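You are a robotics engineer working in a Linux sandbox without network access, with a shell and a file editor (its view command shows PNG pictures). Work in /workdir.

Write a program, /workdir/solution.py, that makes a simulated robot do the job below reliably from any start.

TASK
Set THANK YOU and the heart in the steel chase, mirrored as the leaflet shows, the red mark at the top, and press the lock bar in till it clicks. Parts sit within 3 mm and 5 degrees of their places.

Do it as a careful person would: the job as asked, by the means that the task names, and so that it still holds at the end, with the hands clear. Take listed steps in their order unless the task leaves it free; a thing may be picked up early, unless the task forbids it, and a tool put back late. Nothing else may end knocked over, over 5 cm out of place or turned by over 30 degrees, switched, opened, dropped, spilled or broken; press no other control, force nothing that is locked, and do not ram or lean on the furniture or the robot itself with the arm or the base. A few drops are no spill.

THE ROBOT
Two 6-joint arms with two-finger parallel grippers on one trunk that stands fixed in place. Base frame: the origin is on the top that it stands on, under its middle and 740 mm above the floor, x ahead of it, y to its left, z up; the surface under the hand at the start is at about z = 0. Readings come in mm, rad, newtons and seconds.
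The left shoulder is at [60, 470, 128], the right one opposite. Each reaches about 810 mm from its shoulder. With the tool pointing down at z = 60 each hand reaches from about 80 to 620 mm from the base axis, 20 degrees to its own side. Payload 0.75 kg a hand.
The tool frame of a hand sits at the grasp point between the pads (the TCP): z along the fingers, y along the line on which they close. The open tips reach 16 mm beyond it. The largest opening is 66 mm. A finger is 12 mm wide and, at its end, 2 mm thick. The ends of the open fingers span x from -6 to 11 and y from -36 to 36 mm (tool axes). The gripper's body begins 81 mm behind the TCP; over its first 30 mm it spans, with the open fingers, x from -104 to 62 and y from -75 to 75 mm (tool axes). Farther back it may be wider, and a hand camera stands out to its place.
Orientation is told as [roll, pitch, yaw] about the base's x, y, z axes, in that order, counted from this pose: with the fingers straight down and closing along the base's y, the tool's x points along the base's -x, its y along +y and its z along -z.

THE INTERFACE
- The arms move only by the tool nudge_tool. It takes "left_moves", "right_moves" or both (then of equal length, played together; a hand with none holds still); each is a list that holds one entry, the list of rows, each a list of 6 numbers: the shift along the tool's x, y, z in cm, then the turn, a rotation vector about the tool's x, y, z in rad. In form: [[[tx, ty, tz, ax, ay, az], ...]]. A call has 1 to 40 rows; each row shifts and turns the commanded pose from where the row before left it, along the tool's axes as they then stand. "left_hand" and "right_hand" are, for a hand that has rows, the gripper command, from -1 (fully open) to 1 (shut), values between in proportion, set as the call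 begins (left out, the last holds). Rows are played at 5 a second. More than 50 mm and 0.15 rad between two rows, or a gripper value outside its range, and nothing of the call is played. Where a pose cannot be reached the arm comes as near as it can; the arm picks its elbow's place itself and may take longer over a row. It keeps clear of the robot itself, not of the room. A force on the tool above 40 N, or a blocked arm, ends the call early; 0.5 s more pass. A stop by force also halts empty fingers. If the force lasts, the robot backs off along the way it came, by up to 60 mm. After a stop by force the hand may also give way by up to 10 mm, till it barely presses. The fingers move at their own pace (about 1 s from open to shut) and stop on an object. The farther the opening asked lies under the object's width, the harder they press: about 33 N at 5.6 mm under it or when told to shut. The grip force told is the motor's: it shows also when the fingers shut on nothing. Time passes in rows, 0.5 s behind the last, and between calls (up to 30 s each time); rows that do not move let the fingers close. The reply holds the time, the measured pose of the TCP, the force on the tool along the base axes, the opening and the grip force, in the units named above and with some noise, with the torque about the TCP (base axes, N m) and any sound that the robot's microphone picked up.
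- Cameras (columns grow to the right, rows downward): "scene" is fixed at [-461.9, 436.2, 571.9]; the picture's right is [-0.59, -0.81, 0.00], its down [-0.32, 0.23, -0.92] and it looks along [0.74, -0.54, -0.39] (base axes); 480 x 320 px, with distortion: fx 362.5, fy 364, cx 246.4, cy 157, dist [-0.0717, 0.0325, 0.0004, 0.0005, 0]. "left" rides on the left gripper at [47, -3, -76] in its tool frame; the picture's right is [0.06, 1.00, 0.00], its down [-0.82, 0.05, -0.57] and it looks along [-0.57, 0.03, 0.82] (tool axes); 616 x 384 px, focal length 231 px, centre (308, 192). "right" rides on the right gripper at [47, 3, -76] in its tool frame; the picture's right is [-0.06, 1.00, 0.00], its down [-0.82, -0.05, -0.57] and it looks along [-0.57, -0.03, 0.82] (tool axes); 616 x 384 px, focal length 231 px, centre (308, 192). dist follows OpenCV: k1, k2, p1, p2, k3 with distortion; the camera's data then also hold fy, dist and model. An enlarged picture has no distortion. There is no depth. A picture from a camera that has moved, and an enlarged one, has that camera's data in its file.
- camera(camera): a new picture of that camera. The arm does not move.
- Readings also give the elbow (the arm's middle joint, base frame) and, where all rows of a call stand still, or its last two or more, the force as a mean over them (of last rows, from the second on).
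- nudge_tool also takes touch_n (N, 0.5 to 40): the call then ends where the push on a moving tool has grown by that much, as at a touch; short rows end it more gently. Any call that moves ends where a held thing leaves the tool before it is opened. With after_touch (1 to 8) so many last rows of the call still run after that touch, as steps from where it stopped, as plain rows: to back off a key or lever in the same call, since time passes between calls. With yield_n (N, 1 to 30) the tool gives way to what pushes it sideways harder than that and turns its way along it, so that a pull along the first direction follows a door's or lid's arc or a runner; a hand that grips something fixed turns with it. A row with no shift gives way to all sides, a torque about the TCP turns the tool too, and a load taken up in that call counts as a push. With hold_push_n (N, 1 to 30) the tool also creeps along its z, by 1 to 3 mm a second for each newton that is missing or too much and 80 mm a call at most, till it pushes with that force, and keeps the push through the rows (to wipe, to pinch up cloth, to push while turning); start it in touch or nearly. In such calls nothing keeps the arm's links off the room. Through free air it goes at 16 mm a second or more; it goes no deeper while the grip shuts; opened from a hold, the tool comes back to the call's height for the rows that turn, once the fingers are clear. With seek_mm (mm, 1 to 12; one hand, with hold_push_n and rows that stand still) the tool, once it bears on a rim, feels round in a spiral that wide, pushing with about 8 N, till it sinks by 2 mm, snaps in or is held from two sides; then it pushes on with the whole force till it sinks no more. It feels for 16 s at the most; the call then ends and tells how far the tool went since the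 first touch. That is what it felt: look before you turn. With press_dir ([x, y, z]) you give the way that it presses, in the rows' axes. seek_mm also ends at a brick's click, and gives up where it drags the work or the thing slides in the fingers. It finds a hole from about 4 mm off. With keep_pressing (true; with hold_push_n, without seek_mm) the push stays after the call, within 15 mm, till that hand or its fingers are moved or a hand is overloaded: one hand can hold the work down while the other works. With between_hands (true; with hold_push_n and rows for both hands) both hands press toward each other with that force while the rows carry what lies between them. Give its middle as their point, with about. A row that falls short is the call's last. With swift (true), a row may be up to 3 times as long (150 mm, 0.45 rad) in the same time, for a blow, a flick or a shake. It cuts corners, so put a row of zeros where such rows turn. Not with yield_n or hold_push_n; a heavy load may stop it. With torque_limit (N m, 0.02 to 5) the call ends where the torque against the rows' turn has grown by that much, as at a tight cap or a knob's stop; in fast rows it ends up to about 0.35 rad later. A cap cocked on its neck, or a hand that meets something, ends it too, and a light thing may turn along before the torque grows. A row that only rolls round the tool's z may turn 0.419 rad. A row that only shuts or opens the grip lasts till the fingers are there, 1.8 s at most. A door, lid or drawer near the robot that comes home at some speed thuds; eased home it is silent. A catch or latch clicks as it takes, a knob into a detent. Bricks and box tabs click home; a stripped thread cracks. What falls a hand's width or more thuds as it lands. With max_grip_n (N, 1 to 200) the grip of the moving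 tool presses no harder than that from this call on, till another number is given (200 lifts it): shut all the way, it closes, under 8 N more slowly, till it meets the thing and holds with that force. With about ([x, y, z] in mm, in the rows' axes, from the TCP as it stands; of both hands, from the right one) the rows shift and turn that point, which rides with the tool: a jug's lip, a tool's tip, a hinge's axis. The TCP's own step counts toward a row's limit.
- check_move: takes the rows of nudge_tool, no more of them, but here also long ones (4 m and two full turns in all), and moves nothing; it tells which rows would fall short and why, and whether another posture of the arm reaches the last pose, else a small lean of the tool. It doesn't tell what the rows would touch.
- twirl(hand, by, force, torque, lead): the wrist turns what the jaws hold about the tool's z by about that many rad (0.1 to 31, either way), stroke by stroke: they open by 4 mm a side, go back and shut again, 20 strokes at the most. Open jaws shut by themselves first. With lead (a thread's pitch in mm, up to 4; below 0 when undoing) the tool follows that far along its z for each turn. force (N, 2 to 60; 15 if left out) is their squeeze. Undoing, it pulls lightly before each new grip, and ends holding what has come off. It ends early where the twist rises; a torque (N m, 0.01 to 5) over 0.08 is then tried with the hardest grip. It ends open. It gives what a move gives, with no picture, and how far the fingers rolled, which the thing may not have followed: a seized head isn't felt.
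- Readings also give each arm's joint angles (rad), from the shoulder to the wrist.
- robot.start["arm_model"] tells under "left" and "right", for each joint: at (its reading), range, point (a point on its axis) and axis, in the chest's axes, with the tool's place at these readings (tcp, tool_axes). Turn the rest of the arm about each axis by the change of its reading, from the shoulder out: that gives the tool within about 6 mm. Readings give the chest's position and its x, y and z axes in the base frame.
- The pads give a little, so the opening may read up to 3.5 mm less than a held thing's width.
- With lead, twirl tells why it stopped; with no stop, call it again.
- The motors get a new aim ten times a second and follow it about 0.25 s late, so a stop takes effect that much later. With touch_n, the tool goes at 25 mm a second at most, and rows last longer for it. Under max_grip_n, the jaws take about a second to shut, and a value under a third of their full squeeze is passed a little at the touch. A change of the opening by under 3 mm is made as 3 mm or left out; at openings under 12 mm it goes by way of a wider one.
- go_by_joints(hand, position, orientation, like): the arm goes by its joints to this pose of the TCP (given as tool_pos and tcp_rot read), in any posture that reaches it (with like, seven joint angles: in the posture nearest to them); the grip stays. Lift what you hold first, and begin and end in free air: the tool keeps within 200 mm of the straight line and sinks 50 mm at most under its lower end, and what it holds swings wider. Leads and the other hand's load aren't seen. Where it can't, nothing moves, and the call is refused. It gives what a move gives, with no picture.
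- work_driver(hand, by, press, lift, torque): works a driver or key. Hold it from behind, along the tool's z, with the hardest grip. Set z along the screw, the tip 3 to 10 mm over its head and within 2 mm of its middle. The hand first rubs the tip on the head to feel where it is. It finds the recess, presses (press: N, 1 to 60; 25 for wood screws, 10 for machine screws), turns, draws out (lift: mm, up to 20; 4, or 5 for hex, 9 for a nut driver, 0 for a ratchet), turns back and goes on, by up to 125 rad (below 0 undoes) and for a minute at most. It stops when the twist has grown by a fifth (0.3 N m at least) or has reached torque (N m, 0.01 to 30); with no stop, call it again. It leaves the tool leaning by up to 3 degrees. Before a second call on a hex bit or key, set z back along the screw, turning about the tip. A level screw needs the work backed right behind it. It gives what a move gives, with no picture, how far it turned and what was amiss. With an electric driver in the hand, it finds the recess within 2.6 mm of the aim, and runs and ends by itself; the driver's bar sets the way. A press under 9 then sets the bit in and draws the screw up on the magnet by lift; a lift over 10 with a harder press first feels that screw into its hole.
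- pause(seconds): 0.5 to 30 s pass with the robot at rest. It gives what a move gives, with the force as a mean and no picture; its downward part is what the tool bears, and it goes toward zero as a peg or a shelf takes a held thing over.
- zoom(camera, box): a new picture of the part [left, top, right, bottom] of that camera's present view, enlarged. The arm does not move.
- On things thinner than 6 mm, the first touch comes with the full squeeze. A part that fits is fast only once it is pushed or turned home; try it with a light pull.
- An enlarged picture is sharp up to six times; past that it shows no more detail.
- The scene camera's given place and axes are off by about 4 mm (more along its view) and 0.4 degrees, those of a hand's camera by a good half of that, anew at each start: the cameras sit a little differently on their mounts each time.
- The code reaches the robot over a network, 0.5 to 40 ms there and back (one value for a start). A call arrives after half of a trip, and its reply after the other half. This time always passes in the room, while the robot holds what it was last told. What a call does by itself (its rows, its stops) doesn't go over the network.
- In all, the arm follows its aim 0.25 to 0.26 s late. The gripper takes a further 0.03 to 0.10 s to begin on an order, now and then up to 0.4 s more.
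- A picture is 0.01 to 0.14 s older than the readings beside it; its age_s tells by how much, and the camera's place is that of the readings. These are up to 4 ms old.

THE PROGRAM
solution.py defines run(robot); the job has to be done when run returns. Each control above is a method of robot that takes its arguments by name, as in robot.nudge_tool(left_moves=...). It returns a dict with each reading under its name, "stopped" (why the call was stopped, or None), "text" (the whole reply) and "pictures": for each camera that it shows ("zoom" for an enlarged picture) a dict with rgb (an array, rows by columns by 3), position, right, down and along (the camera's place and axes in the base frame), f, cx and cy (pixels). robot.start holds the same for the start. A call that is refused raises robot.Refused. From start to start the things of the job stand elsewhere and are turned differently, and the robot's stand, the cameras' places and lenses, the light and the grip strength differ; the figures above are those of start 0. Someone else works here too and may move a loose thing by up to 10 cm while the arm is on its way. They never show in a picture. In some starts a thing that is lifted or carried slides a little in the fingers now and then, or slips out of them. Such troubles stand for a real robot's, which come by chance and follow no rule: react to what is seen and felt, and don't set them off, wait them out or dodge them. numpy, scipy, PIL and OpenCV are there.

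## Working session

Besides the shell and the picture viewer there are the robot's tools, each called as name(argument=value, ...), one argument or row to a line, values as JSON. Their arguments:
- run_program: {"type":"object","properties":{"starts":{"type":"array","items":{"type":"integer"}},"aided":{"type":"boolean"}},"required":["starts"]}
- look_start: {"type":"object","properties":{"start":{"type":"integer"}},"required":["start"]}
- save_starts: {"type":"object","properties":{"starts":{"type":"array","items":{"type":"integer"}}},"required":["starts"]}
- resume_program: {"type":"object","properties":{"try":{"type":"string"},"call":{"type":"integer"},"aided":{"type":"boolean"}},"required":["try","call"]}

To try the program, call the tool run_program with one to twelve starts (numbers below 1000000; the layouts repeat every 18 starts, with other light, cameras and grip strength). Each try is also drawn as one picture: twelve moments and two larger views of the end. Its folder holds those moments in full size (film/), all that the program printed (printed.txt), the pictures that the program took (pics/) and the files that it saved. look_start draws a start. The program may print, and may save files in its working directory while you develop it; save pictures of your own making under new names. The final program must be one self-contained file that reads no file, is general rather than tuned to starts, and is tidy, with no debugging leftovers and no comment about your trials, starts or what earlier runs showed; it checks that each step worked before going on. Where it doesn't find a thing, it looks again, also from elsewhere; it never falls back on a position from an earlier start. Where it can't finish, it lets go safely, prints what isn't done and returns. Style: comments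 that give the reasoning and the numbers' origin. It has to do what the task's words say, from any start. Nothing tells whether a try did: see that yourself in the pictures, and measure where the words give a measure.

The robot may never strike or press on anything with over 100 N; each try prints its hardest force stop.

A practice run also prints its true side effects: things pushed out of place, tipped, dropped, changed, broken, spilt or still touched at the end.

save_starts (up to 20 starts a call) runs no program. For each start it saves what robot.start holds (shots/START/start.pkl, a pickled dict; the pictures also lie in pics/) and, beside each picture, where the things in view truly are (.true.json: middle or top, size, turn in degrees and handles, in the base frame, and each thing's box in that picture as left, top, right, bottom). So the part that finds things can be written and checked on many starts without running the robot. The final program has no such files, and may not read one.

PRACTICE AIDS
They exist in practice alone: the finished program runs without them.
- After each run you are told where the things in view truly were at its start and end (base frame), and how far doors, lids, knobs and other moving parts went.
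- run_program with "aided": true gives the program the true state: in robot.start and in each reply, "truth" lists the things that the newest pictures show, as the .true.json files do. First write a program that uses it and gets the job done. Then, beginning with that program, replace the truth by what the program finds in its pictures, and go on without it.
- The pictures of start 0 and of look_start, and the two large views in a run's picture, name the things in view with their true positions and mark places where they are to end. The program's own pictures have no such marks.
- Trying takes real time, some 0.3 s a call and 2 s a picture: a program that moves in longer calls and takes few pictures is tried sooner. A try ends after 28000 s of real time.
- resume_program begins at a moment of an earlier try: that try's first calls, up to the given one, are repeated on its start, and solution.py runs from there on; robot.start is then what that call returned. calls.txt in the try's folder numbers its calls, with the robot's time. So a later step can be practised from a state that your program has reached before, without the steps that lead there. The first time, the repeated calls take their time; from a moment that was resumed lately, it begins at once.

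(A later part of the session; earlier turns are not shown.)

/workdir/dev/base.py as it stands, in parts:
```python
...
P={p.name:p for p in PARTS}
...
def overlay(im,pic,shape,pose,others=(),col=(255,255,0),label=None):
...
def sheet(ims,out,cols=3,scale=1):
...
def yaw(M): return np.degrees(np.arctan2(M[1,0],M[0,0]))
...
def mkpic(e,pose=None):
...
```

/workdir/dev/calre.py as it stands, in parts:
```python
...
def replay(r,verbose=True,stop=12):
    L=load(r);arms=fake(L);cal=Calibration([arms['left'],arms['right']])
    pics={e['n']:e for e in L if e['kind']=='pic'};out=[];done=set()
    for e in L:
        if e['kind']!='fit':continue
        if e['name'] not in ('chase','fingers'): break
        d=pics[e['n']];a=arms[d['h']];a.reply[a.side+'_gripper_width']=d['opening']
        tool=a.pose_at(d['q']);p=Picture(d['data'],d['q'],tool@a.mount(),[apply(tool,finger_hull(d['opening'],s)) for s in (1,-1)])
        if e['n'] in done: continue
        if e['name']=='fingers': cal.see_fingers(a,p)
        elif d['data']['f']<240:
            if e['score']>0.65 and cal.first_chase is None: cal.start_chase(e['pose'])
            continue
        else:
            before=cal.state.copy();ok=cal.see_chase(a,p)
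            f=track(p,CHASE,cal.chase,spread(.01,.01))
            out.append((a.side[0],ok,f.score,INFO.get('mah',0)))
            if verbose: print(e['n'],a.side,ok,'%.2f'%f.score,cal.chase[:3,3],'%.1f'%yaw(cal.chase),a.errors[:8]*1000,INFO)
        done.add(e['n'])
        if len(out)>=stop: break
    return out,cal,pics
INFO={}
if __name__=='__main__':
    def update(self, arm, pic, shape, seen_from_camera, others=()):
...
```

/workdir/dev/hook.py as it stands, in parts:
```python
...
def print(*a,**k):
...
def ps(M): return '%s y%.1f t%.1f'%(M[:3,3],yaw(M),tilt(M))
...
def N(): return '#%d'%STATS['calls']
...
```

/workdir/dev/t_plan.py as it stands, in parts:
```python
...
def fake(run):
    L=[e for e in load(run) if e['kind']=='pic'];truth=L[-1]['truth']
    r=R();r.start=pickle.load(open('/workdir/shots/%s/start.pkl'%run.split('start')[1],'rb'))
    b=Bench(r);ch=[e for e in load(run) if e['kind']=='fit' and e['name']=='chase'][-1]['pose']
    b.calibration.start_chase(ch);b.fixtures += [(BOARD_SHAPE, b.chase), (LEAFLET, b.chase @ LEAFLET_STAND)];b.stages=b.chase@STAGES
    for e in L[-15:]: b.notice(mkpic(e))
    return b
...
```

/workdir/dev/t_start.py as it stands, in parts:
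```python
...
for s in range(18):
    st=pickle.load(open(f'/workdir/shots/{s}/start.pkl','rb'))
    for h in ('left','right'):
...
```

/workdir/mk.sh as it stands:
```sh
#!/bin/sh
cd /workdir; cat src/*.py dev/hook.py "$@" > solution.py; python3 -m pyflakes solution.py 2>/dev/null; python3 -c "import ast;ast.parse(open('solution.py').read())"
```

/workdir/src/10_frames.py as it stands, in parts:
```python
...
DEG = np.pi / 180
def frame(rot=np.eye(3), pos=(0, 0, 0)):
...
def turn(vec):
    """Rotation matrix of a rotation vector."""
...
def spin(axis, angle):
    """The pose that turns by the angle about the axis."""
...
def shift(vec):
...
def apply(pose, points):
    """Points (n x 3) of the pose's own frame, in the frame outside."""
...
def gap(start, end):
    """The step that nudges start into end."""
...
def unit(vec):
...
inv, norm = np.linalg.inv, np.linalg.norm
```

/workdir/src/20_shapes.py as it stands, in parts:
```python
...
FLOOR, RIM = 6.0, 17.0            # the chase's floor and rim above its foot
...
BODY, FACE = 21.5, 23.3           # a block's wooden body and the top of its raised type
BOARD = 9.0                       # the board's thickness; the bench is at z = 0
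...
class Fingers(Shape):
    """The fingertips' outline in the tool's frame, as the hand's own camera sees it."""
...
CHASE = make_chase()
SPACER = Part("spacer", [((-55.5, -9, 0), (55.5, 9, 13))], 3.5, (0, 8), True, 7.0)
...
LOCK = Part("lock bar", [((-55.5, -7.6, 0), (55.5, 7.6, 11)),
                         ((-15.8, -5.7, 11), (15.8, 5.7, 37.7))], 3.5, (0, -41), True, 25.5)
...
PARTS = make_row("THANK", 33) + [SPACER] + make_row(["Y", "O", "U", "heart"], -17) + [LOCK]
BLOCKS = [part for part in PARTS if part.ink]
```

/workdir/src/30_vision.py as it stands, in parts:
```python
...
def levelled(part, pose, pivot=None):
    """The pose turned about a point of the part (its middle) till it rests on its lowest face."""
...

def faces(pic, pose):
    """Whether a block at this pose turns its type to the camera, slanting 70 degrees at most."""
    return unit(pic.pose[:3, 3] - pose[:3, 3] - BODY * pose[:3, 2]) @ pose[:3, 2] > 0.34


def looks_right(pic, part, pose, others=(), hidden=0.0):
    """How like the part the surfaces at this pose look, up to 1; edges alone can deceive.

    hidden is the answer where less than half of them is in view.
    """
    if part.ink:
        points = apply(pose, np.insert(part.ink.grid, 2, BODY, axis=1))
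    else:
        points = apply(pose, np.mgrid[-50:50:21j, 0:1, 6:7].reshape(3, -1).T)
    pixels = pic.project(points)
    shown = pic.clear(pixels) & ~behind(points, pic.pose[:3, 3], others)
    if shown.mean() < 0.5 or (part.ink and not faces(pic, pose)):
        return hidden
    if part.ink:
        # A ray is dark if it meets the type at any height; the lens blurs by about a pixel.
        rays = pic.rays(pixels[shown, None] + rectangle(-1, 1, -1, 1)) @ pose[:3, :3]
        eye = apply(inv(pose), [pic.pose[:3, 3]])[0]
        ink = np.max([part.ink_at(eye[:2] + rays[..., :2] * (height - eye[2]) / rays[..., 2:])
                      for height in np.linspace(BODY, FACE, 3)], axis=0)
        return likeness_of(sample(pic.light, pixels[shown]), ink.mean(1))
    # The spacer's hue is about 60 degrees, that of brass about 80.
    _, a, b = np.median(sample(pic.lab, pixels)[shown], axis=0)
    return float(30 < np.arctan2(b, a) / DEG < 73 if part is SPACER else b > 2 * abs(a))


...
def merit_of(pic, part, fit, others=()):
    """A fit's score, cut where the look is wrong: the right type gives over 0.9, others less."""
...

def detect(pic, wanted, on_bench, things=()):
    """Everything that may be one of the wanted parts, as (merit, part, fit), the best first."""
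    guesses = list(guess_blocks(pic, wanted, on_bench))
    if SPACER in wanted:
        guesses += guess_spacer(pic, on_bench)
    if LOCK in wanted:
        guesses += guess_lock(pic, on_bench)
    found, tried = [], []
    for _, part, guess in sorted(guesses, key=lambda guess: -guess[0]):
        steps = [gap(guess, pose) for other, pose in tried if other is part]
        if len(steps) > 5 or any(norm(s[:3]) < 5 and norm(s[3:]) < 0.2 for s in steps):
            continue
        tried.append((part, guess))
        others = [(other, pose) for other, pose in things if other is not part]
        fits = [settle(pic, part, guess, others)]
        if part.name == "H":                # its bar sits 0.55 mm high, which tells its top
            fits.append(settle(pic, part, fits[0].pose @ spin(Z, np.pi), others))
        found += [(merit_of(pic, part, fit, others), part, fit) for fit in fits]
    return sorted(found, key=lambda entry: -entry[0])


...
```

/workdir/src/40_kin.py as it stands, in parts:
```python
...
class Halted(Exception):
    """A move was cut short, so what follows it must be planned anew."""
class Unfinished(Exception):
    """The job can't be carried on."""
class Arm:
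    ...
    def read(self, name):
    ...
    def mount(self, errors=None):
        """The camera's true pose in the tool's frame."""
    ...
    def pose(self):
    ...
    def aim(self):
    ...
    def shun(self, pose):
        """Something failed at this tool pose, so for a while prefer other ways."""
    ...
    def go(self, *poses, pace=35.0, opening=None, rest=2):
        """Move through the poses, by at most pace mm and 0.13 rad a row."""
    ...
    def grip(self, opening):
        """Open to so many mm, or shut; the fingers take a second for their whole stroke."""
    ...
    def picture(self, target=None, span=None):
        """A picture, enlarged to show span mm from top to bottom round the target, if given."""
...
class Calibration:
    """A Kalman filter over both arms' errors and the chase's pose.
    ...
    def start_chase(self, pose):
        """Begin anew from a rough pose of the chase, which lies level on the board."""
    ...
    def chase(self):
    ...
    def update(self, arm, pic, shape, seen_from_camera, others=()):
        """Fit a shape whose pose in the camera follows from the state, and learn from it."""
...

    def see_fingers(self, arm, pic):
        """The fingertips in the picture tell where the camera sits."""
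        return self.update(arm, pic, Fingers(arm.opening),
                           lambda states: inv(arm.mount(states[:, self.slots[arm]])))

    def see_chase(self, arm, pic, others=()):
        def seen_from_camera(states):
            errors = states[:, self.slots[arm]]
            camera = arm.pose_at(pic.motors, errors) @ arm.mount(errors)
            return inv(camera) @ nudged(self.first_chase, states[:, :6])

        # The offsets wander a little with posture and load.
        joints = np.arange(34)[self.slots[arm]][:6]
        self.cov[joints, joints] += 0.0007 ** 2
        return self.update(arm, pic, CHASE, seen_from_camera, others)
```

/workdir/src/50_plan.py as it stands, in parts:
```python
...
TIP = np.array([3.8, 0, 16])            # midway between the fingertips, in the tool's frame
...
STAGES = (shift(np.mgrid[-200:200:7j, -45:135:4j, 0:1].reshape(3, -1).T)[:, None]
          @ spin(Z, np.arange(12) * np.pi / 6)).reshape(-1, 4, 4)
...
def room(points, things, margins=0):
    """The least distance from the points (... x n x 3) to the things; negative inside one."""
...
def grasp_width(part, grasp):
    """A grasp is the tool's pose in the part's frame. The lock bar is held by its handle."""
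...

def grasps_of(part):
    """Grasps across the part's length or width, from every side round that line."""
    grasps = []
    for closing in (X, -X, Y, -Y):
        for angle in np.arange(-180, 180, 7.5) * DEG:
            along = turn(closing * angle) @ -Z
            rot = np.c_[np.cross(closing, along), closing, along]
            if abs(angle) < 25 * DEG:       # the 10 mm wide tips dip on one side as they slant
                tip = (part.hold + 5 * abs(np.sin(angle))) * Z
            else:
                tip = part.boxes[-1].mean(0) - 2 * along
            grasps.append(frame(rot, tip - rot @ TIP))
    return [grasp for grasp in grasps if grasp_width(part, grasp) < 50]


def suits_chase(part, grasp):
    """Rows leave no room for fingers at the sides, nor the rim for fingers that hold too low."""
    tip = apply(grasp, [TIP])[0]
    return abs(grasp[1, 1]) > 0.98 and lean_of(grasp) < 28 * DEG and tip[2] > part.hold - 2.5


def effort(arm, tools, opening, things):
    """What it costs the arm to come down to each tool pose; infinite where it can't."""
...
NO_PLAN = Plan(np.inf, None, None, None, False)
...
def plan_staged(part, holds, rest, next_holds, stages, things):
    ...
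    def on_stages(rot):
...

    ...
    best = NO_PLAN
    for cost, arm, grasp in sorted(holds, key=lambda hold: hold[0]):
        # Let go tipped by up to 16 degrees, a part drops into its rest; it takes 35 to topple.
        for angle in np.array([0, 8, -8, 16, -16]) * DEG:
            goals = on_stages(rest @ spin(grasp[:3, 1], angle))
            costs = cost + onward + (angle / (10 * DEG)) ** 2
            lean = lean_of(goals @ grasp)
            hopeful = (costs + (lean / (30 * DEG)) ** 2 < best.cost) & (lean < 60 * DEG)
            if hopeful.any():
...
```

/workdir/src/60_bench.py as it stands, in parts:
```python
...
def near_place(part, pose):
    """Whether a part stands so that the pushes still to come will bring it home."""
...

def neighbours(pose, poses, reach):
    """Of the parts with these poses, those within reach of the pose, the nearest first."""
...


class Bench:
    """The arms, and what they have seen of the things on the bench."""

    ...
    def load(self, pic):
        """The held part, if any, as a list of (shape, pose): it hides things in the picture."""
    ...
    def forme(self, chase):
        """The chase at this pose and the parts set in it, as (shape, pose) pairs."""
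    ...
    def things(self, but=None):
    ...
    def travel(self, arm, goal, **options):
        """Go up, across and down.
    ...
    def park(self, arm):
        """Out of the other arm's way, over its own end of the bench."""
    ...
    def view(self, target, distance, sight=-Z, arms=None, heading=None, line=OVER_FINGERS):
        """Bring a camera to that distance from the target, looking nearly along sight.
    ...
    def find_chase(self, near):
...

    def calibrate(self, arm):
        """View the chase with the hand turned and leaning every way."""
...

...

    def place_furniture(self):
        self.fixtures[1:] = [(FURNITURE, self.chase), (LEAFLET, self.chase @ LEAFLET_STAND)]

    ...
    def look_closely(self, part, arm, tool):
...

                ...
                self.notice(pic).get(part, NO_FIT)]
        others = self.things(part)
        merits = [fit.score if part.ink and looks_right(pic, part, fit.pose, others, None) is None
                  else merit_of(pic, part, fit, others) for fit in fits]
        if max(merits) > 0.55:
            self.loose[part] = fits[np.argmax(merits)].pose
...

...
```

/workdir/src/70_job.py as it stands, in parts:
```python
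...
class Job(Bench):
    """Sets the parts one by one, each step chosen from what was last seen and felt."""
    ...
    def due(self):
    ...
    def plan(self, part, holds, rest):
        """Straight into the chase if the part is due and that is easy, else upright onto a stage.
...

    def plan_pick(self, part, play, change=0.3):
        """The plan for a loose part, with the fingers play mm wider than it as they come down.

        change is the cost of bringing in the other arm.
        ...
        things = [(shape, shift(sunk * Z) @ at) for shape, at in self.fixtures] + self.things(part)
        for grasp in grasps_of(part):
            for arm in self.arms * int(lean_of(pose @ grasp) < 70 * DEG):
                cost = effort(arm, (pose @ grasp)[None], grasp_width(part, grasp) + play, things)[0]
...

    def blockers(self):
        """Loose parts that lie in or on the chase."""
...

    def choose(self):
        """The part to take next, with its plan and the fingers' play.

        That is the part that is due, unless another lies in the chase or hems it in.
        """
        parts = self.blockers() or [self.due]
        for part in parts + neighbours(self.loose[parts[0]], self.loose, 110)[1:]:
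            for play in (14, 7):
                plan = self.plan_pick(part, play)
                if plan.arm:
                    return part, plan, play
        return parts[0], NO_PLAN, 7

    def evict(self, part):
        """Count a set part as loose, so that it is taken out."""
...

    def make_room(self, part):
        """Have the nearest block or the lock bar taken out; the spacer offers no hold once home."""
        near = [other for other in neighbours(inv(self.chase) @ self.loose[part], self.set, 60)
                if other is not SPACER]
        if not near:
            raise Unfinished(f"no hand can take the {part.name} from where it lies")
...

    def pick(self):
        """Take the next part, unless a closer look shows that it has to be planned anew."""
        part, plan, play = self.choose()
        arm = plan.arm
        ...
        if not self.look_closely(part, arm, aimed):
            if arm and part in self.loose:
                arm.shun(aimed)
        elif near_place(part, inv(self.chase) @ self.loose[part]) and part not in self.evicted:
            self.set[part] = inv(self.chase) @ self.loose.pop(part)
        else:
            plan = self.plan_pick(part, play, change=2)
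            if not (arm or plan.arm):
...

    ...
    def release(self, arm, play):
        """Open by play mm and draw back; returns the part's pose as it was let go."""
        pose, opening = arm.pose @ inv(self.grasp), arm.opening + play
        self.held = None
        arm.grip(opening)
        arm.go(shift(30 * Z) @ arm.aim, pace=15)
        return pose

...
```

```bash
cd /workdir; python3 - <<'E'
p='src/60_bench.py';s=open(p).read()
old=s[s.index('    def calibrate(self, arm):'):s.index('    def place_furniture(self):')]
new='''    def calibrate(self, arm, twist):
        """View the chase with the hand turned and leaning every way, all turned round by twist."""
        target = apply(self.chase, [RIM * Z])[0]
        out = turn(twist * Z) @ unit((target - arm.shoulder) * (1, 1, 0))
        across = np.cross(Z, out)
        views = [(290, 0.4 * out, -out), (250, 0.2 * out + 0.4 * across, -across),
                 (250, 0.4 * out, out), (250, 0.2 * out - 0.4 * across, across),
                 (200, 0.1 * out, -out)]
        seen = 0
        for distance, slant, heading in views:
            if self.view(target, distance, unit(slant - Z), [arm], heading):
                seen += self.calibration.see_chase(arm, arm.picture(target, 230))
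        return seen >= 4

    def get_bearings(self):
        """Find how the cameras sit, where the chase is and how the arms' readings are off.

        One wrong fit spoils all later ones, so each attempt begins from nothing.
        """
        for twist in (0, 25 * DEG, -25 * DEG):
            self.calibration = Calibration(self.arms)
            for arm in self.arms:
                seen = self.calibration.see_fingers(arm)
                self.park(arm)
                if not seen:
                    self.calibration.see_fingers(arm)
            self.find_chase(self.near)
            self.place_furniture()
            arms = sorted(self.arms, key=lambda arm: arm is not self.working)
            self.calibrated = all(self.calibrate(arm, twist) for arm in arms)
            if self.calibrated:
                self.place_furniture()
                return
        raise Unfinished("the cameras did not make out the chase")

'''
s=s.replace(old,new);open(p,'w').write(s)
p='src/40_kin.py';s=open(p).read()
old=s[s.index('    def see_fingers(self, arm, pic):'):s.index('    def see_chase(self')]
new='''    def see_fingers(self, arm):
        """The fingertips in a picture tell where the camera sits."""
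        pic = arm.picture(apply(arm.pose, [10 * Z])[0], 70)
        return self.update(arm, pic, Fingers(arm.opening),
                           lambda states: inv(arm.mount(states[:, self.slots[arm]])))

'''
s=s.replace(old,new);open(p,'w').write(s)
E
sed -i "s/if e\['name'\]=='fingers': cal.see_fingers(a,p)/if e['name']=='fingers': a.picture=lambda *x:p;Arm.pose=np.eye(4);cal.see_fingers(a)/" dev/calre.py
cat > dev/c62.py <<'E'
from base import *
L=load('034_start62')
pics={e['n']:e for e in L if e['kind']=='pic'}
ims=[]
for n in (172,188,250):
    for e in [e for e in L if e['kind']=='fit' and e['n']==n and e['name']=='H'][:2]:
        p=mkpic(pics[n],e['cam']);im=p.rgb.copy()
        overlay(im,p,P['H'],e['prior'],col=(0,255,255));overlay(im,p,P['H'],e['pose'])
        print(n,e['score'],looks_right(p,P['H'],e['pose'],hidden=None),e['pose'][:3,3],e['pose'][:3,2],unit(p.pose[:3,3]-e['pose'][:3,3]-BODY*e['pose'][:3,2])@e['pose'][:3,2], gap(e['prior'],e['pose']))
        ims.append(im)
    ims.append(p.rgb)
sheet(ims,'/tmp/a.png',3,1)
E
cd dev; python3 c62.py
```

```text
172 0.9917355 None [308.86 -46.23  37.99] [ 0. -0. -1.] -0.9797005397416166 [-0.4  -0.08 -0.08 -0.   -0.    0.  ]
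188 0.8406262 0.8561554 [ 299.98 -245.44   20.59] [ 0.49 -0.87  0.02] 0.36963242309540123 [ 1.22  1.81 -1.55 -0.02 -0.01 -0.01]
250 0.81163514 0.8245211 [ 300.25 -245.13   20.38] [ 0.49 -0.87  0.02] 0.3643675601532024 [ 0.85 -1.25 -1.05 -0.01 -0.01 -0.  ]
```

View /tmp/a.png

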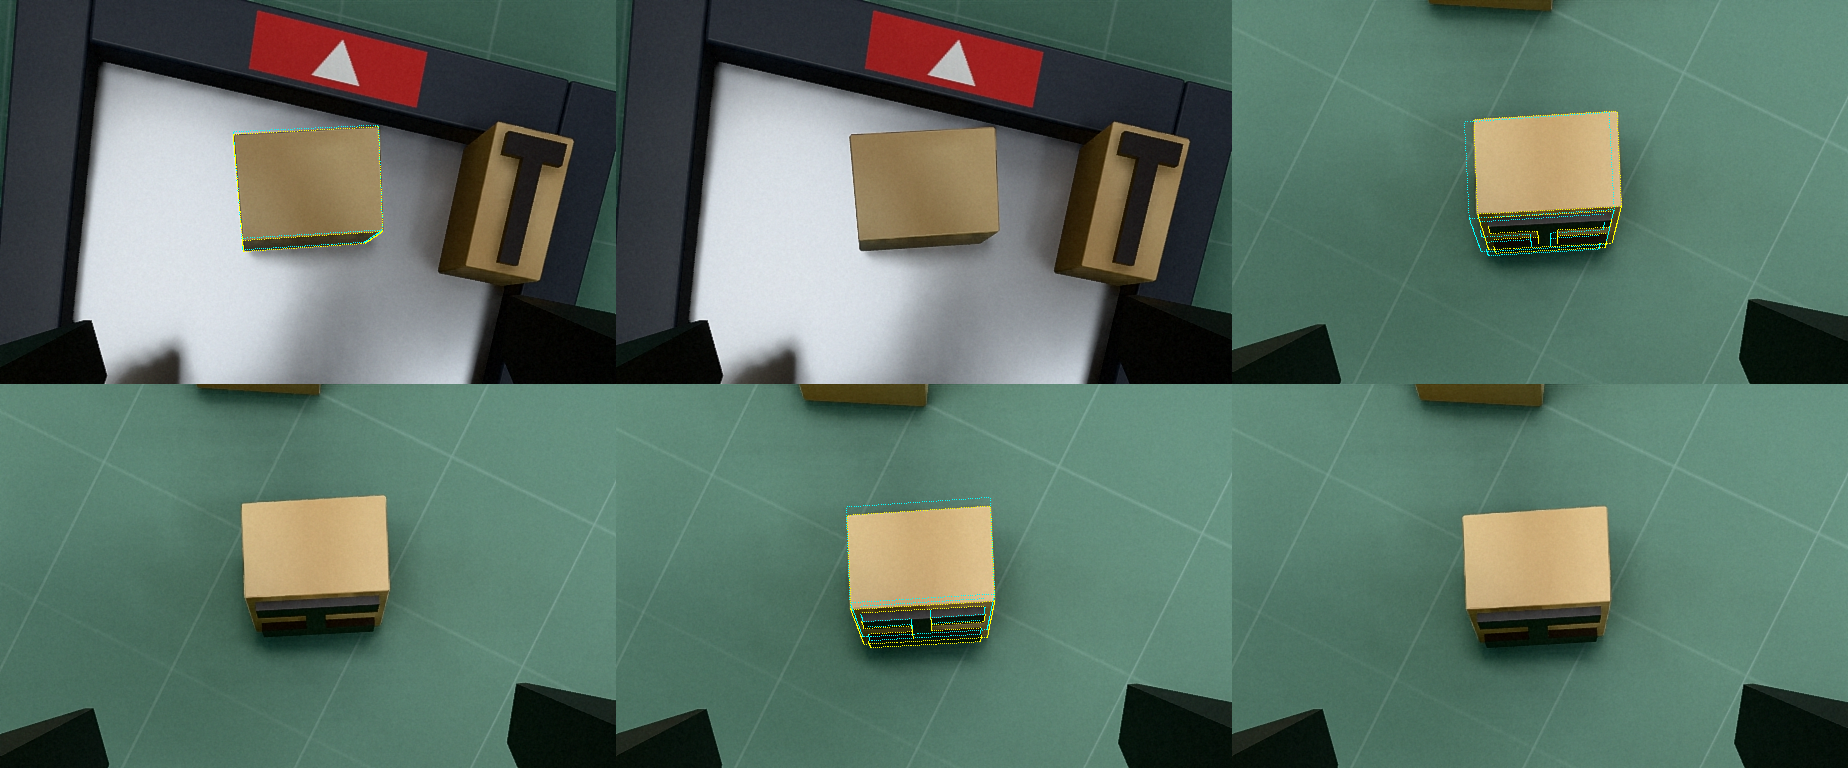

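```bash
cd /workdir; python3 - <<'E'
p='src/30_vision.py';s=open(p).read()
old=s[s.index('def faces(pic, pose):'):s.index('def looks_right')]
new='''def facing(pic, pose):
    """The cosine of the slant at which the camera sees the type of a block at this pose."""
    return unit(pic.pose[:3, 3] - pose[:3, 3] - BODY * pose[:3, 2]) @ pose[:3, 2]


'''
s=s.replace(old,new)
s=s.replace("    hidden is the answer where less than half of them is in view.\n","    hidden is the answer where less than half of them is in view, or they slant by 70 degrees.\n")
s=s.replace("(part.ink and not faces(pic, pose))","(part.ink and facing(pic, pose) < 0.34)")
s=s.replace('''def detect(pic, wanted''','''def merit_again(pic, part, fit, others):
    """The same for a part known to lie there: the more its type slants, the less that counts."""
    least = 0.45 + 0.45 * facing(pic, fit.pose)
    will_do = part in BLOCKS and looks_right(pic, part, fit.pose, others, hidden=1) > least
    return max(merit_of(pic, part, fit, others), fit.score * will_do)


def detect(pic, wanted''')
open(p,'w').write(s)
p='src/60_bench.py';s=open(p).read()
old=s[s.index('        others = self.things(part)\n        merits = [fit.score if'):s.index('        if max(merits) > 0.55:')]
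s=s.replace(old,'        merits = [merit_again(pic, part, fit, self.things(part)) for fit in fits]\n')
open(p,'w').write(s)
p='src/70_job.py';s=open(p).read()
s=s.replace("            if arm and part in self.loose:\n                arm.shun(aimed)","            if arm:\n                arm.shun(aimed)")
open(p,'w').write(s)
E
grep -n "faces(" src/*.py
cat > dev/c71.py <<'E'
from base import *
L=load('034_start71')
pics={e['n']:e for e in L if e['kind']=='pic'}
ns=[n for n in pics if 360<n<=388]
print(ns);print(pics[388]['truth']['letter y block'] if 388 in pics else '')
sheet([pics[n]['data']['rgb'] for n in ns[-6:]],'/tmp/a.png',3,1)
E
cd dev; python3 c71.py
```

```text
[362, 364, 366, 368, 371, 373, 375, 377, 379, 381, 383, 386, 388]
{'name': 'letter y block', 'centre': [267.0, -27.0, 27.0], 'size': [24.0, 32.0, 23.0], 'yaw': -173.0, 'tilt': 90, 'foot_top_z': [15.0, 39.0]}
```

View /tmp/a.png

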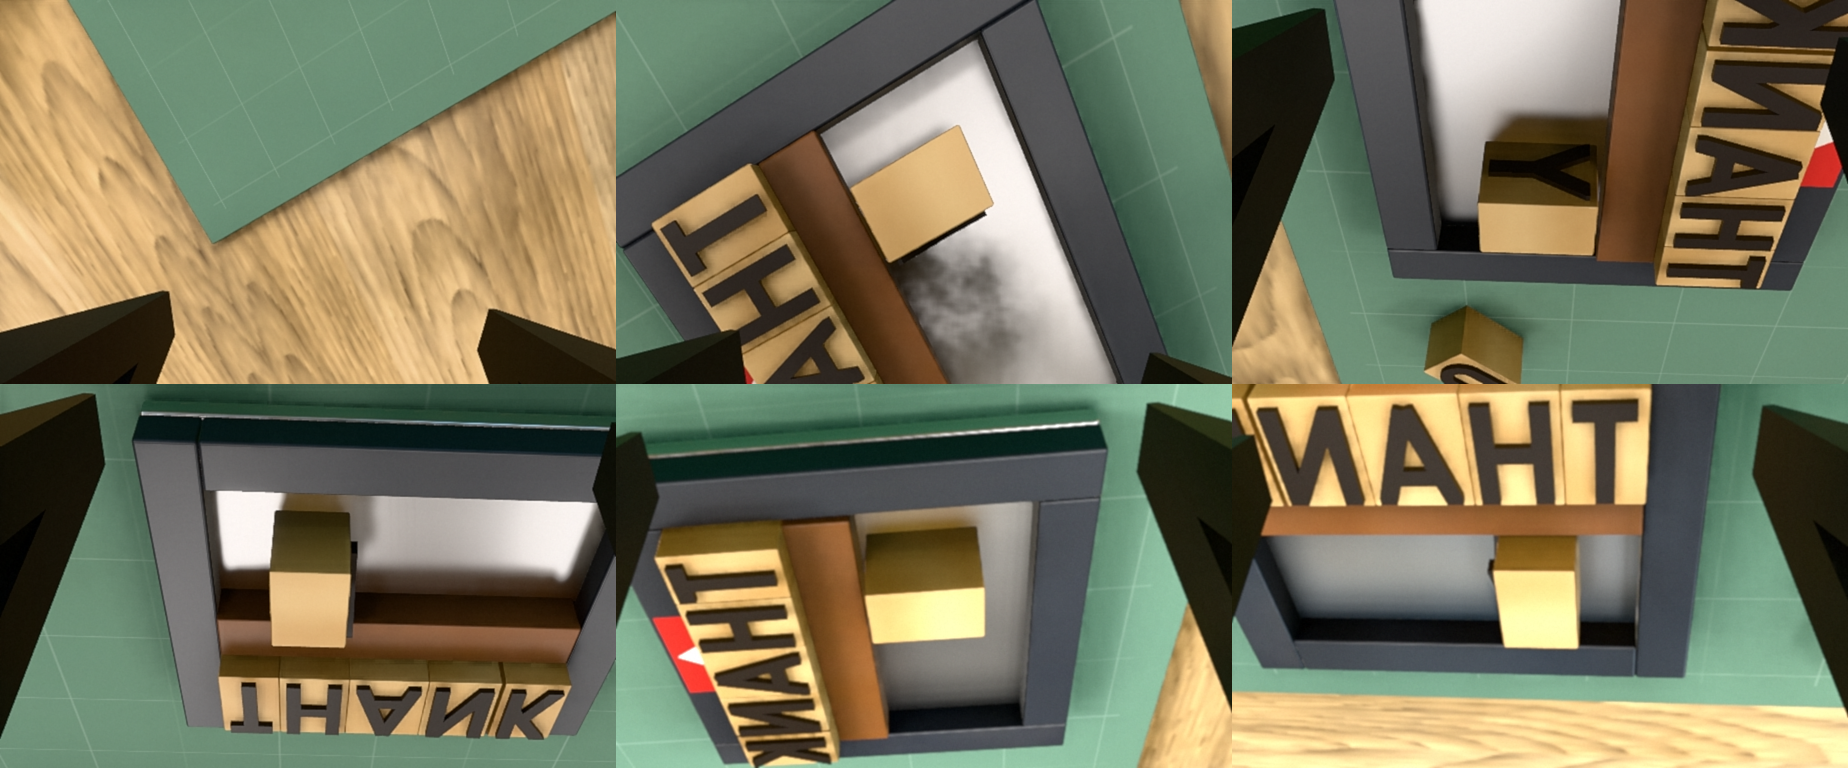

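```bash
cd /workdir; ls dev; python3 -c "import mujoco" ; ls shots | head -30; cat > dev/plantest.py <<'E'
"""Policy test without a robot: a dropped part lies somewhere in the chase; picks are teleports."""
from base import *
import types
from multiprocessing import Pool
START=pickle.load(open('/workdir/shots/%s/start.pkl'%sorted(os.listdir('/workdir/shots'))[0],'rb'))
def surface(part):
    pts=[]
    for lo,hi in part.boxes:
        g=np.stack(np.meshgrid(*[np.linspace(a,b,max(2,int((b-a)/1.5))) for a,b in zip(lo,hi)],indexing='ij'),-1).reshape(-1,3)
        pts.append(g[((abs(g-lo)<1e-6)|(abs(g-hi)<1e-6)).any(1)])
    pts=np.vstack(pts)
    if part.ink: pts[pts[:,2]>21.4,2]=FACE
    return pts
SURF={p:surface(p) for p in PARTS}
RESTS=frame(turn(90*DEG*np.array([0*X,X,-X,Y,-Y,2*X])))
def height_under(job,pts):
    h=np.full(len(pts),BOARD*1.)
    for shape,pose in job.things():
        loc=apply(inv(pose),pts)
        for lo,hi in shape.boxes:
            ins=((loc[:,:2]>lo[:2])&(loc[:,:2]<hi[:2])).all(1)
            h=np.where(ins,np.maximum(h,pose[2,3]+hi[2]+1.8*(shape in BLOCKS)),h)
    return h
def drop(job,part,rng,kind):
    for _ in range(4000):
        rests=RESTS if part.ink else RESTS[[0,1,2]]
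        rot=spin(Z,rng.choice([0,90,180,270])*DEG+job_yaw(job)+rng.normal()*15*DEG if part.ink else rng.choice([0,180])*DEG+job_yaw(job)+rng.normal()*8*DEG)
        if kind=='propped': rot=rot@spin([X,Y][rng.integers(2)],rng.uniform(8,45)*DEG*rng.choice([1,-1]) if part.ink else rng.uniform(3,10)*DEG)
        rot=rot@rests[rng.integers(len(rests))]
        c=apply(job.chase@part.places[0],[[0,0,0]])[0]+np.r_[rng.normal(size=2)*14,0]
        pose=shift(c)@rot@shift(-part.middle);pts=apply(pose,SURF[part]);h=height_under(job,pts)
        d=(h-pts[:,2]).max();pose=shift(d*Z)@pose;touch=pts[pts[:,2]+d-h<0.7]
        if len(touch)<3: continue
        hull=cv2.convexHull(touch[:,:2].astype(np.float32))
        if cv2.pointPolygonTest(hull,(float(c[0]),float(c[1])),True)>1.5: return pose
def job_yaw(job): return yaw(job.chase)*DEG
def trial(seed):
    rng=np.random.default_rng(seed)
    job=Job(types.SimpleNamespace(start=START));job.calibration.start_chase(shift((285,rng.choice([-50,0,50]),9))@spin(Z,-90*DEG));job.place_furniture()
    k=rng.integers(len(PARTS));part=PARTS[k];kind=rng.choice(['flat','propped'])
    for p in PARTS[:k]: job.set[p]=shift((1,1,0))@p.places[0] if p.ink else shift((0,1,0))@p.places[0]
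    for p in PARTS[k+1:]:
        for _ in range(100):
            pose=shift((rng.uniform(190,440),rng.uniform(-330,330),9))@spin(Z,rng.uniform(0,6.28))
            if room(apply(pose,SURF[p][::7]),job.things())>15: job.loose[p]=pose;break
    pose=drop(job,part,rng,kind)
    if pose is None: return None
    job.loose[part]=pose;job.working=job.arms[rng.integers(2)];log=[];first=inv(job.chase)@pose
    try:
        for step in range(25):
            if job.due is None or PARTS.index(job.due)>k: return seed,part.name,kind,first,True,log
            p,plan,*rest=job.choose()
            if near_place(p,inv(job.chase)@job.loose[p]) and p not in job.evicted:
                job.set[p]=inv(job.chase)@job.loose.pop(p);continue
            if not plan.arm: job.make_room(p);log.append('evict');continue
            job.evicted-={p};job.working=plan.arm;del job.loose[p];job.held=p;job.grasp=plan.grasp
            for later in PARTS[PARTS.index(p)+1:]:
                if p is job.due and later in job.set and later is not SPACER: job.evict(later)
            job.held=None
            if plan.final and not job.blockers(): job.set[p]=plan.goal;log.append(p.name+'!')
            elif plan.final: log.append('?');return seed,part.name,kind,first,None,log
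            else:
                m=levelled(p,plan.goal);job.loose[p]=shift((BOARD-apply(m,p.corners)[:,2].min())*Z)@m;log.append(p.name)
    except Unfinished as e: log.append(str(e))
    return seed,part.name,kind,first,False,log
if __name__=='__main__':
    seeds=range(int(sys.argv[1]),int(sys.argv[2])) if len(sys.argv)==3 else map(int,sys.argv[2:])
    with Pool(2) as pool: R=[r for r in pool.imap_unordered(trial,seeds) if r]
    for seed,name,kind,f,ok,log in sorted(R,key=lambda r:r[0]):
        if not ok or len(log)>4: print(seed,name,kind,apply(f,[P[name].middle])[0].round(0),'up',f[2,:3].round(2),ok,' '.join(log))
    print(len(R),'ok',sum(bool(r[4]) for r in R),'mean steps',np.mean([len(r[5]) for r in R if r[4]]))
E
cd dev; export OMP_NUM_THREADS=1 OPENBLAS_NUM_THREADS=1; time timeout 560 python3 plantest.py 0 60
```

```text
an_lag.py
base.py
c62.py
c69.py
c69b.py
c71.py
calre.py
calre2.py
calstat.py
exp1.py
exp2.py
exp3.py
exp4.py
fault1.py
fault2.py
fault3.py
fault4.py
fault5.py
hook.py
lieK.pkl
lie_top.pkl
probe.py
show.py
stop190.py
t_100.py
t_100b.py
t_a.py
t_bar.py
t_eval.py
t_hang.py
t_lie.py
t_lie2.py
t_lie3.py
t_lie4.py
t_like.py
t_miss.py
t_miss2.py
t_miss3.py
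t_plan.py
t_start.py
t_survey.py
0
1
10
11
12
13
14
15
16
17
2
3
4
5
6
7
8
9
1 spacer propped [-10.  20.  38.] up [ 0.   -1.    0.08] False evict A N K evict H no hand can take the spacer from where it lies
6 spacer propped [-23.  -7.  22.] up [-0.12 -0.99  0.  ] False evict N K evict A no hand can take the spacer from where it lies
25 H propped [19. 36. 22.] up [ 0.85  0.   -0.52] True evict T H T! H!
26 spacer propped [-3. 32. 39.] up [ 0.   -1.    0.08] False evict A N K evict H no hand can take the spacer from where it lies
28 heart flat [-34. -28.  22.] up [0. 1. 0.] True evict U heart U! heart!
38 spacer flat [-9. 28. 38.] up [ 0. -1.  0.] False evict N K evict A evict H no hand can take the spacer from where it lies
39 spacer flat [-0. 31. 38.] up [ 0. -1.  0.] False evict A N K evict H evict T no hand can take the spacer from where it lies
58 N propped [-30.  30.  26.] up [-0.68 -0.73  0.  ] True evict A N A! N!
60 ok 55 mean steps 2.1454545454545455
real	0m57.999s
user	1m50.095s
sys	0m2.532s
```

```bash
cd /workdir; python3 - <<'E'
p='src/50_plan.py';s=open(p).read()
old=s[s.index('def grasps_of(part):'):s.index('def suits_chase')]
new='''def grasps_of(part, shallow=False):
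    """Grasps across the part's length or width, from every side round that line.

    Shallow ones are for a part that is hemmed in: they reach only 7 mm in, and may also close on
    its top and foot.
    """
    grasps, middle, half = [], part.boxes[-1].mean(0), np.ptp(part.boxes[-1], axis=0) / 2
    for closing in (X, -X, Y, -Y) + (Z, -Z) * (shallow and part is not LOCK):
        for angle in np.arange(-180, 180, 7.5) * DEG:
            along = turn(closing * angle) @ (Y if closing[2] else -Z)
            rot = np.c_[np.cross(closing, along), closing, along]
            if shallow:
                tip = middle + (7 - 1 / max(abs(along) / half)) * along
            elif abs(angle) < 25 * DEG:     # the 10 mm wide tips dip on one side as they slant
                tip = (part.hold + 5 * abs(np.sin(angle))) * Z
            else:
                tip = middle - 2 * along
            grasps.append(frame(rot, tip - rot @ TIP))
    return [grasp for grasp in grasps if grasp_width(part, grasp) < 50]


'''
s=s.replace(old,new)
old=s[s.index('        # Let go tipped by up to 16 degrees'):s.index('            costs = cost + onward + (angle')]
new='''        # Let go tipped by up to 16 degrees, a part drops into its rest; it takes 35 to topple.
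        # The flat spacer takes 54, which allows rolling it off its narrow side.
        rolled = part is SPACER and abs(grasp[2, 1]) > 0.7
        for angle in np.array([42, -42] if rolled else [0, 8, -8, 16, -16]) * DEG:
            goals = on_stages(rest @ spin(X if rolled else grasp[:3, 1], angle))
'''
s=s.replace(old,new)
open(p,'w').write(s)

p='src/60_bench.py';s=open(p).read()
old=s[s.index('def neighbours('):s.index('class Bench')]
new='''def neighbours(part, pose, things):
    """The other parts among the things that leave a finger too little room, the nearest first."""
    gaps = {other: room(apply(at, other.edges[:, :3]), [(part, pose)])
            for other, at in things if other not in (part, CHASE)}
    return [other for other in sorted(gaps, key=gaps.get) if gaps[other] < 15]


'''
s=s.replace(old,new);open(p,'w').write(s)

p='src/70_job.py';s=open(p).read()
s=s.replace('''    def plan_pick(self, part, play, change=0.3):
        """The plan for a loose part, with the fingers play mm wider than it as they come down.
''','''    def plan_pick(self, part, play, shallow, change=0.3):
        """The plan for a loose part, with the fingers play mm wider than it as they come down.
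''')
s=s.replace("        for grasp in grasps_of(part):\n            for arm in self.arms * int(","        for grasp in grasps_of(part, shallow):\n            for arm in self.arms * int(")
old=s[s.index('    def choose(self):'):s.index('    def evict(self')]
new='''    def choose(self):
        """The part to take next, with its plan, the fingers' play and whether they hold shallow.

        That is the part that is due, unless another lies in the chase or hems it in.
        """
        parts = self.blockers() or [self.due]
        for part in parts + neighbours(parts[0], self.loose[parts[0]], self.loose.items()):
            for play, shallow in ((14, False), (7, False), (14, True), (9, True)):
                plan = self.plan_pick(part, play, shallow)
                if plan.arm:
                    return part, plan, play, shallow
        return parts[0], NO_PLAN, 9, True

'''
s=s.replace(old,new)
s=s.replace('''        near = [other for other in neighbours(inv(self.chase) @ self.loose[part], self.set, 60)
                if other is not SPACER]
''','''        near = [other for other in neighbours(part, self.loose[part], self.forme(self.chase))
                if other is not SPACER]
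''')
s=s.replace("        part, plan, play = self.choose()","        part, plan, play, shallow = self.choose()")
s=s.replace("self.plan_pick(part, play, change=2)","self.plan_pick(part, play, shallow, change=2)")
open(p,'w').write(s)
E
sed -i 's/    job.loose\[part\]=pose;job.working/    pose=nudged(pose,rng.normal(size=6)*[1,1,1.3,.02,.02,.02]);job.loose[part]=pose;job.working/' dev/plantest.py
cd dev; export OMP_NUM_THREADS=1 OPENBLAS_NUM_THREADS=1; time timeout 570 python3 plantest.py 0 300
```

```text
99 spacer propped [ 0. 12. 21.] up [-0.14  0.99  0.03] False evict evict evict evict evict no hand can take the spacer from where it lies
151 spacer propped [-8.  7. 21.] up [-0.12  0.99  0.01] False evict evict evict evict evict T no hand can take the spacer from where it lies
300 ok 298 mean steps 1.929530201342282
real	3m51.521s
user	7m21.963s
sys	0m14.692s
```

```bash
cd /workdir; python3 - <<'E'
p='src/70_job.py';s=open(p).read()
s=s.replace('''        """Open by play mm and draw back; returns the part's pose as it was let go."""''','''        """Open by play mm and draw the fingers out; returns the part's pose as it was let go."""''')
s=s.replace('''        arm.grip(opening)
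        arm.go(shift(30 * Z) @ arm.aim, pace=15)''','''        arm.grip(opening)
        arm.go(arm.aim @ shift(-30 * Z), pace=15)''')
open(p,'w').write(s)
E
cat > dev/fault6.py <<'E'

# fault injection: the spacer is taken first and let go rolled, so that it lands on its narrow side
ST={'phase':0}
_due=Job.due.fget
Job.due=property(lambda s:SPACER if ST['phase']<2 else _due(s))
_dl=Job.deliver
def deliver(s):
    arm=s.working
    if s.held is SPACER and ST['phase']==0:
        ST['phase']=1
        stages=s.fixtures[1][1]@STAGES;things=s.fixtures+s.things()
        best=(np.inf,None)
        for a in (68,-68):
            goals=shift(38*Z)@stages@spin(X,a*DEG)
            c=effort(arm,goals@s.grasp,30,things)+100*(room(apply(stages,SPACER.edges[:,:3]),s.things())<40)
            if c.min()<best[0]: best=(c.min(),goals[c.argmin()])
        s.travel(arm,best[1]@s.grasp,within=5)
        print(N(),'FAULT stop drop',best[0],ps(arm.pose@inv(s.grasp)))
        arm.grip(66);arm.go(arm.aim@shift(-40*Z),pace=30);arm.grip(0);raise Halted('dev drop')
    if s.held is SPACER and abs(s.grasp[2,1])<0.7 and ST['phase']==1: raise SystemError('dev done')
    _dl(s)
Job.deliver=deliver
E
./mk.sh dev/fault6.py; echo ok
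```

```text
ok
```

run_program(
  starts=[69,62,71,66],
  aided=true,
)

```text
start 69: the program ran to its end; ended at 429 s after 130 calls; force stops 0; side effects: none; picture: runs/035_start69/film.png
truly, at the start (base frame, mm): letter t block middle [123.0, -73.0, 12.0], turned -123.0 degrees; letter h block middle [468.0, -33.0, 21.0], turned -52.0 degrees; letter a block middle [264.0, -350.0, 21.0], turned 107.0 degrees; letter n block middle [458.0, 100.0, 21.0], turned -73.0 degrees; letter k block middle [23.0, -223.0, 12.0], turned -24.0 degrees; letter y block middle [249.0, 240.0, 21.0], turned 82.0 degrees; letter o block middle [274.0, 138.0, 21.0], turned 42.0 degrees; letter u block middle [290.0, -224.0, 21.0], turned -104.0 degrees; heart block middle [228.0, -157.0, 21.0], turned -5.0 degrees; spacer bar middle [373.0, 79.0, 16.0], turned 150.0 degrees; lock bar middle [440.0, -172.0, 16.0], turned 112.0 degrees; squishy toy middle [300.0, -791.0, 186.0]; coin dish middle [450.0, -810.0, 167.0], turned 0.0 degrees; steel chase middle [285.0, -50.0, 18.0], turned -90.0 degrees
truly, at the end (base frame, mm): letter t block middle [123.0, -73.0, 12.0], turned -123.0 degrees; letter h block middle [468.0, -33.0, 21.0], turned -52.0 degrees; letter a block middle [264.0, -350.0, 21.0], turned 107.0 degrees; letter k block middle [23.0, -223.0, 12.0], turned -24.0 degrees; letter y block middle [249.0, 240.0, 21.0], turned 82.0 degrees; letter o block middle [276.0, 137.0, 21.0], turned 42.0 degrees; letter u block middle [290.0, -224.0, 21.0], turned -104.0 degrees; heart block middle [228.0, -157.0, 21.0], turned -5.0 degrees; spacer bar middle [244.0, 151.0, 16.0], turned 80.0 degrees; lock bar middle [440.0, -172.0, 16.0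], turned 112.0 degrees; squishy toy middle [300.0, -791.0, 186.0]; steel chase middle [285.0, -50.0, 18.0], turned -90.0 degrees; wood type board middle [360.0, -50.0, 5.0], turned -90.0 degrees; coin dish middle [450.0, -810.0, 167.0], turned 0.0 degrees
#105 FAULT stop drop 105.26258374379903 [240.  151.5  44.5] y89.9 t67.5
#109 RECOVER None
#111 check 0  MISSING ['spacer']
Stopped (SystemError): dev done
Not done: the T isn't seen at its place; the H isn't seen at its place; the A isn't seen at its place; the N isn't seen at its place; the K isn't seen at its place; the spacer isn't seen at its place; the Y isn't seen at
{'calls': 130, 'pics': 45}

start 62: the program ran to its end; ended at 363 s after 106 calls; force stops 0; side effects: none; picture: runs/035_start62/film.png
truly, at the start (base frame, mm): letter t block middle [246.0, 266.0, 21.0], turned 63.0 degrees; letter h block middle [330.0, -211.0, 21.0], turned -143.0 degrees; letter a block middle [263.0, -205.0, 21.0], turned 112.0 degrees; letter n block middle [448.0, -192.0, 21.0], turned -24.0 degrees; letter k block middle [110.0, -223.0, 12.0], turned -92.0 degrees; letter y block middle [198.0, 216.0, 21.0], turned -178.0 degrees; letter o block middle [109.0, -24.0, 12.0], turned 19.0 degrees; letter u block middle [229.0, -413.0, 21.0], turned -13.0 degrees; spacer bar middle [458.0, 53.0, 16.0], turned -159.0 degrees; lock bar middle [447.0, -98.0, 16.0], turned 111.0 degrees; steel chase middle [285.0, -50.0, 18.0], turned -90.0 degrees; wood type board middle [360.0, -50.0, 5.0], turned -90.0 degrees; wood type leaflet middle [637.0, -50.0, 133.0], turned -90.0 degrees
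truly, at the end (base frame, mm): letter t block middle [246.0, 266.0, 21.0], turned 63.0 degrees; letter h block middle [330.0, -211.0, 21.0], turned -143.0 degrees; letter a block middle [263.0, -205.0, 21.0], turned 112.0 degrees; letter n block middle [448.0, -192.0, 21.0], turned -24.0 degrees; letter k block middle [110.0, -223.0, 12.0], turned -92.0 degrees; letter y block middle [198.0, 216.0, 21.0], turned -178.0 degrees; letter o block middle [109.0, -24.0, 12.0], turned 19.0 degrees; letter u block middle [229.0, -413.0, 21.0], turned -13.0 degrees; heart block middle [118.0, -120.0, 12.0], turned -120.0 degrees; spacer bar middle [216.0, 94.0, 16.0], turned -117.0 degrees; lock bar middle [447.0, -98.0, 16.0], turned 111.0 degrees; squishy toy middle [300.0, -791.0, 186.0]; steel chase middle [285.0, -50.0, 18.0], turned -90.0 degrees; wood type board middle [360.0, -50.0, 5.0], turned -90.0 degrees; coin dish middle [450.0, -810.0, 167.0], turned 0.0 degrees
#76 FAULT stop drop 5.375519371104211 [234.3 149.7  45.3] y60.2 t67.7
#80 RECOVER None
#82 check 0  MISSING ['spacer']
#88 take None 32.0 last fit 0.07 [ 0.3 -0.3 -0.2  0.   0.1  0.1]
Stopped (SystemError): dev done
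Not done: the T isn't seen at its place; the H isn't seen at its place; the A isn't seen at its place; the N isn't seen at its place; the K isn't seen at its place; the spacer isn't seen at its place; the Y isn't seen at
{'calls': 106, 'pics': 36}

start 71: the program ran to its end; ended at 350 s after 100 calls; force stops 0; side effects: none; picture: runs/035_start71/film.png
truly, at the start (base frame, mm): letter t block middle [302.0, 277.0, 21.0], turned 113.0 degrees; letter h block middle [396.0, -84.0, 21.0], turned 34.0 degrees; letter a block middle [182.0, -15.0, 21.0], turned -102.0 degrees; letter n block middle [400.0, 79.0, 21.0], turned -14.0 degrees; letter k block middle [233.0, -354.0, 21.0], turned -97.0 degrees; letter y block middle [168.0, 252.0, 17.0], turned -91.0 degrees; letter o block middle [240.0, 311.0, 21.0], turned -94.0 degrees; letter u block middle [243.0, -130.0, 21.0], turned -137.0 degrees; heart block middle [232.0, -287.0, 21.0], turned 178.0 degrees; spacer bar middle [350.0, 165.0, 16.0], turned 93.0 degrees; lock bar middle [483.0, -202.0, 16.0], turned -93.0 degrees; steel chase middle [285.0, 0.0, 18.0], turned -90.0 degrees; wood type board middle [360.0, 0.0, 5.0], turned -90.0 degrees; wood type leaflet middle [637.0, 0.0, 133.0], turned -90.0 degrees
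truly, at the end (base frame, mm): letter t block middle [302.0, 277.0, 21.0], turned 113.0 degrees; letter h block middle [396.0, -84.0, 21.0], turned 34.0 degrees; letter a block middle [182.0, -15.0, 21.0], turned -102.0 degrees; letter n block middle [400.0, 79.0, 21.0], turned -14.0 degrees; letter k block middle [233.0, -354.0, 21.0], turned -97.0 degrees; letter y block middle [168.0, 252.0, 17.0], turned -91.0 degrees; letter o block middle [240.0, 311.0, 21.0], turned -94.0 degrees; letter u block middle [243.0, -130.0, 21.0], turned -137.0 degrees; heart block middle [232.0, -287.0, 21.0], turned 178.0 degrees; spacer bar middle [245.0, 201.0, 16.0], turned 87.0 degrees; lock bar middle [483.0, -202.0, 16.0], turned -93.0 degrees; squishy toy middle [300.0, -741.0, 186.0]; coin dish middle [450.0, -760.0, 167.0], turned 0.0 degrees; steel chase middle [285.0, 0.0, 18.0], turned -90.0 degrees
#67 take None 32.0 last fit 0.10 [ 0.2  0.   0.   0.2  0.  -1. ]
#79 FAULT stop drop 5.148712390770693 [233.6 202.4  44.4] y91.6 t67.8
#83 RECOVER None
#85 check 0  MISSING ['spacer']
Stopped (SystemError): dev done
Not done: the T isn't seen at its place; the H isn't seen at its place; the A isn't seen at its place; the N isn't seen at its place; the K isn't seen at its place; the spacer isn't seen at its place; the Y isn't seen at
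{'calls': 100, 'pics': 36}

start 66: the program ran to its end; ended at 271 s after 77 calls; force stops 0; side effects: none; picture: runs/035_start66/film.png
truly, at the start (base frame, mm): letter t block middle [269.0, 186.0, 21.0], turned 74.0 degrees; letter h block middle [425.0, 148.0, 21.0], turned 122.0 degrees; letter a block middle [159.0, 102.0, 15.0], turned 41.0 degrees; letter n block middle [411.0, -41.0, 21.0], turned 115.0 degrees; letter k block middle [200.0, -188.0, 21.0], turned 148.0 degrees; letter y block middle [135.0, 223.0, 12.0], turned 51.0 degrees; letter o block middle [171.0, 298.0, 18.0], turned -46.0 degrees; letter u block middle [316.0, -341.0, 21.0], turned -169.0 degrees; heart block middle [167.0, -20.0, 18.0], turned -126.0 degrees; spacer bar middle [476.0, 77.0, 16.0], turned 97.0 degrees; lock bar middle [429.0, -185.0, 16.0], turned -25.0 degrees; steel chase middle [285.0, 0.0, 18.0], turned -90.0 degrees; wood type board middle [360.0, 0.0, 5.0], turned -90.0 degrees; wood type leaflet middle [637.0, 0.0, 133.0], turned -90.0 degrees
truly, at the end (base frame, mm): letter t block middle [269.0, 186.0, 21.0], turned 74.0 degrees; letter h block middle [425.0, 148.0, 21.0], turned 122.0 degrees; letter a block middle [159.0, 102.0, 15.0], turned 41.0 degrees; letter n block middle [411.0, -41.0, 21.0], turned 115.0 degrees; letter k block middle [200.0, -188.0, 21.0], turned 148.0 degrees; letter y block middle [135.0, 223.0, 12.0], turned 51.0 degrees; letter o block middle [171.0, 298.0, 18.0], turned -46.0 degrees; letter u block middle [316.0, -341.0, 21.0], turned -169.0 degrees; heart block middle [167.0, -20.0, 18.0], turned -126.0 degrees; spacer bar middle [475.0, 76.0, 16.0], turned 97.0 degrees; lock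 bar middle [429.0, -185.0, 16.0], turned -25.0 degrees; squishy toy middle [300.0, -741.0, 186.0]; coin dish middle [450.0, -760.0, 167.0], turned 0.0 degrees; steel chase middle [285.0, 0.0, 18.0], turned -90.0 degrees
Stopped (ValueError): matmul: Input operand 0 does not have enough dimensions (has 0, gufunc core with signature (n?,k),(k,m?)->(n?,m?) requires 1)
Not done: the T isn't seen at its place; the H isn't seen at its place; the A isn't seen at its place; the N isn't seen at its place; the K isn't seen at its place; the spacer isn't seen at its place; the Y isn't seen at
{'calls': 77, 'pics': 29}
```

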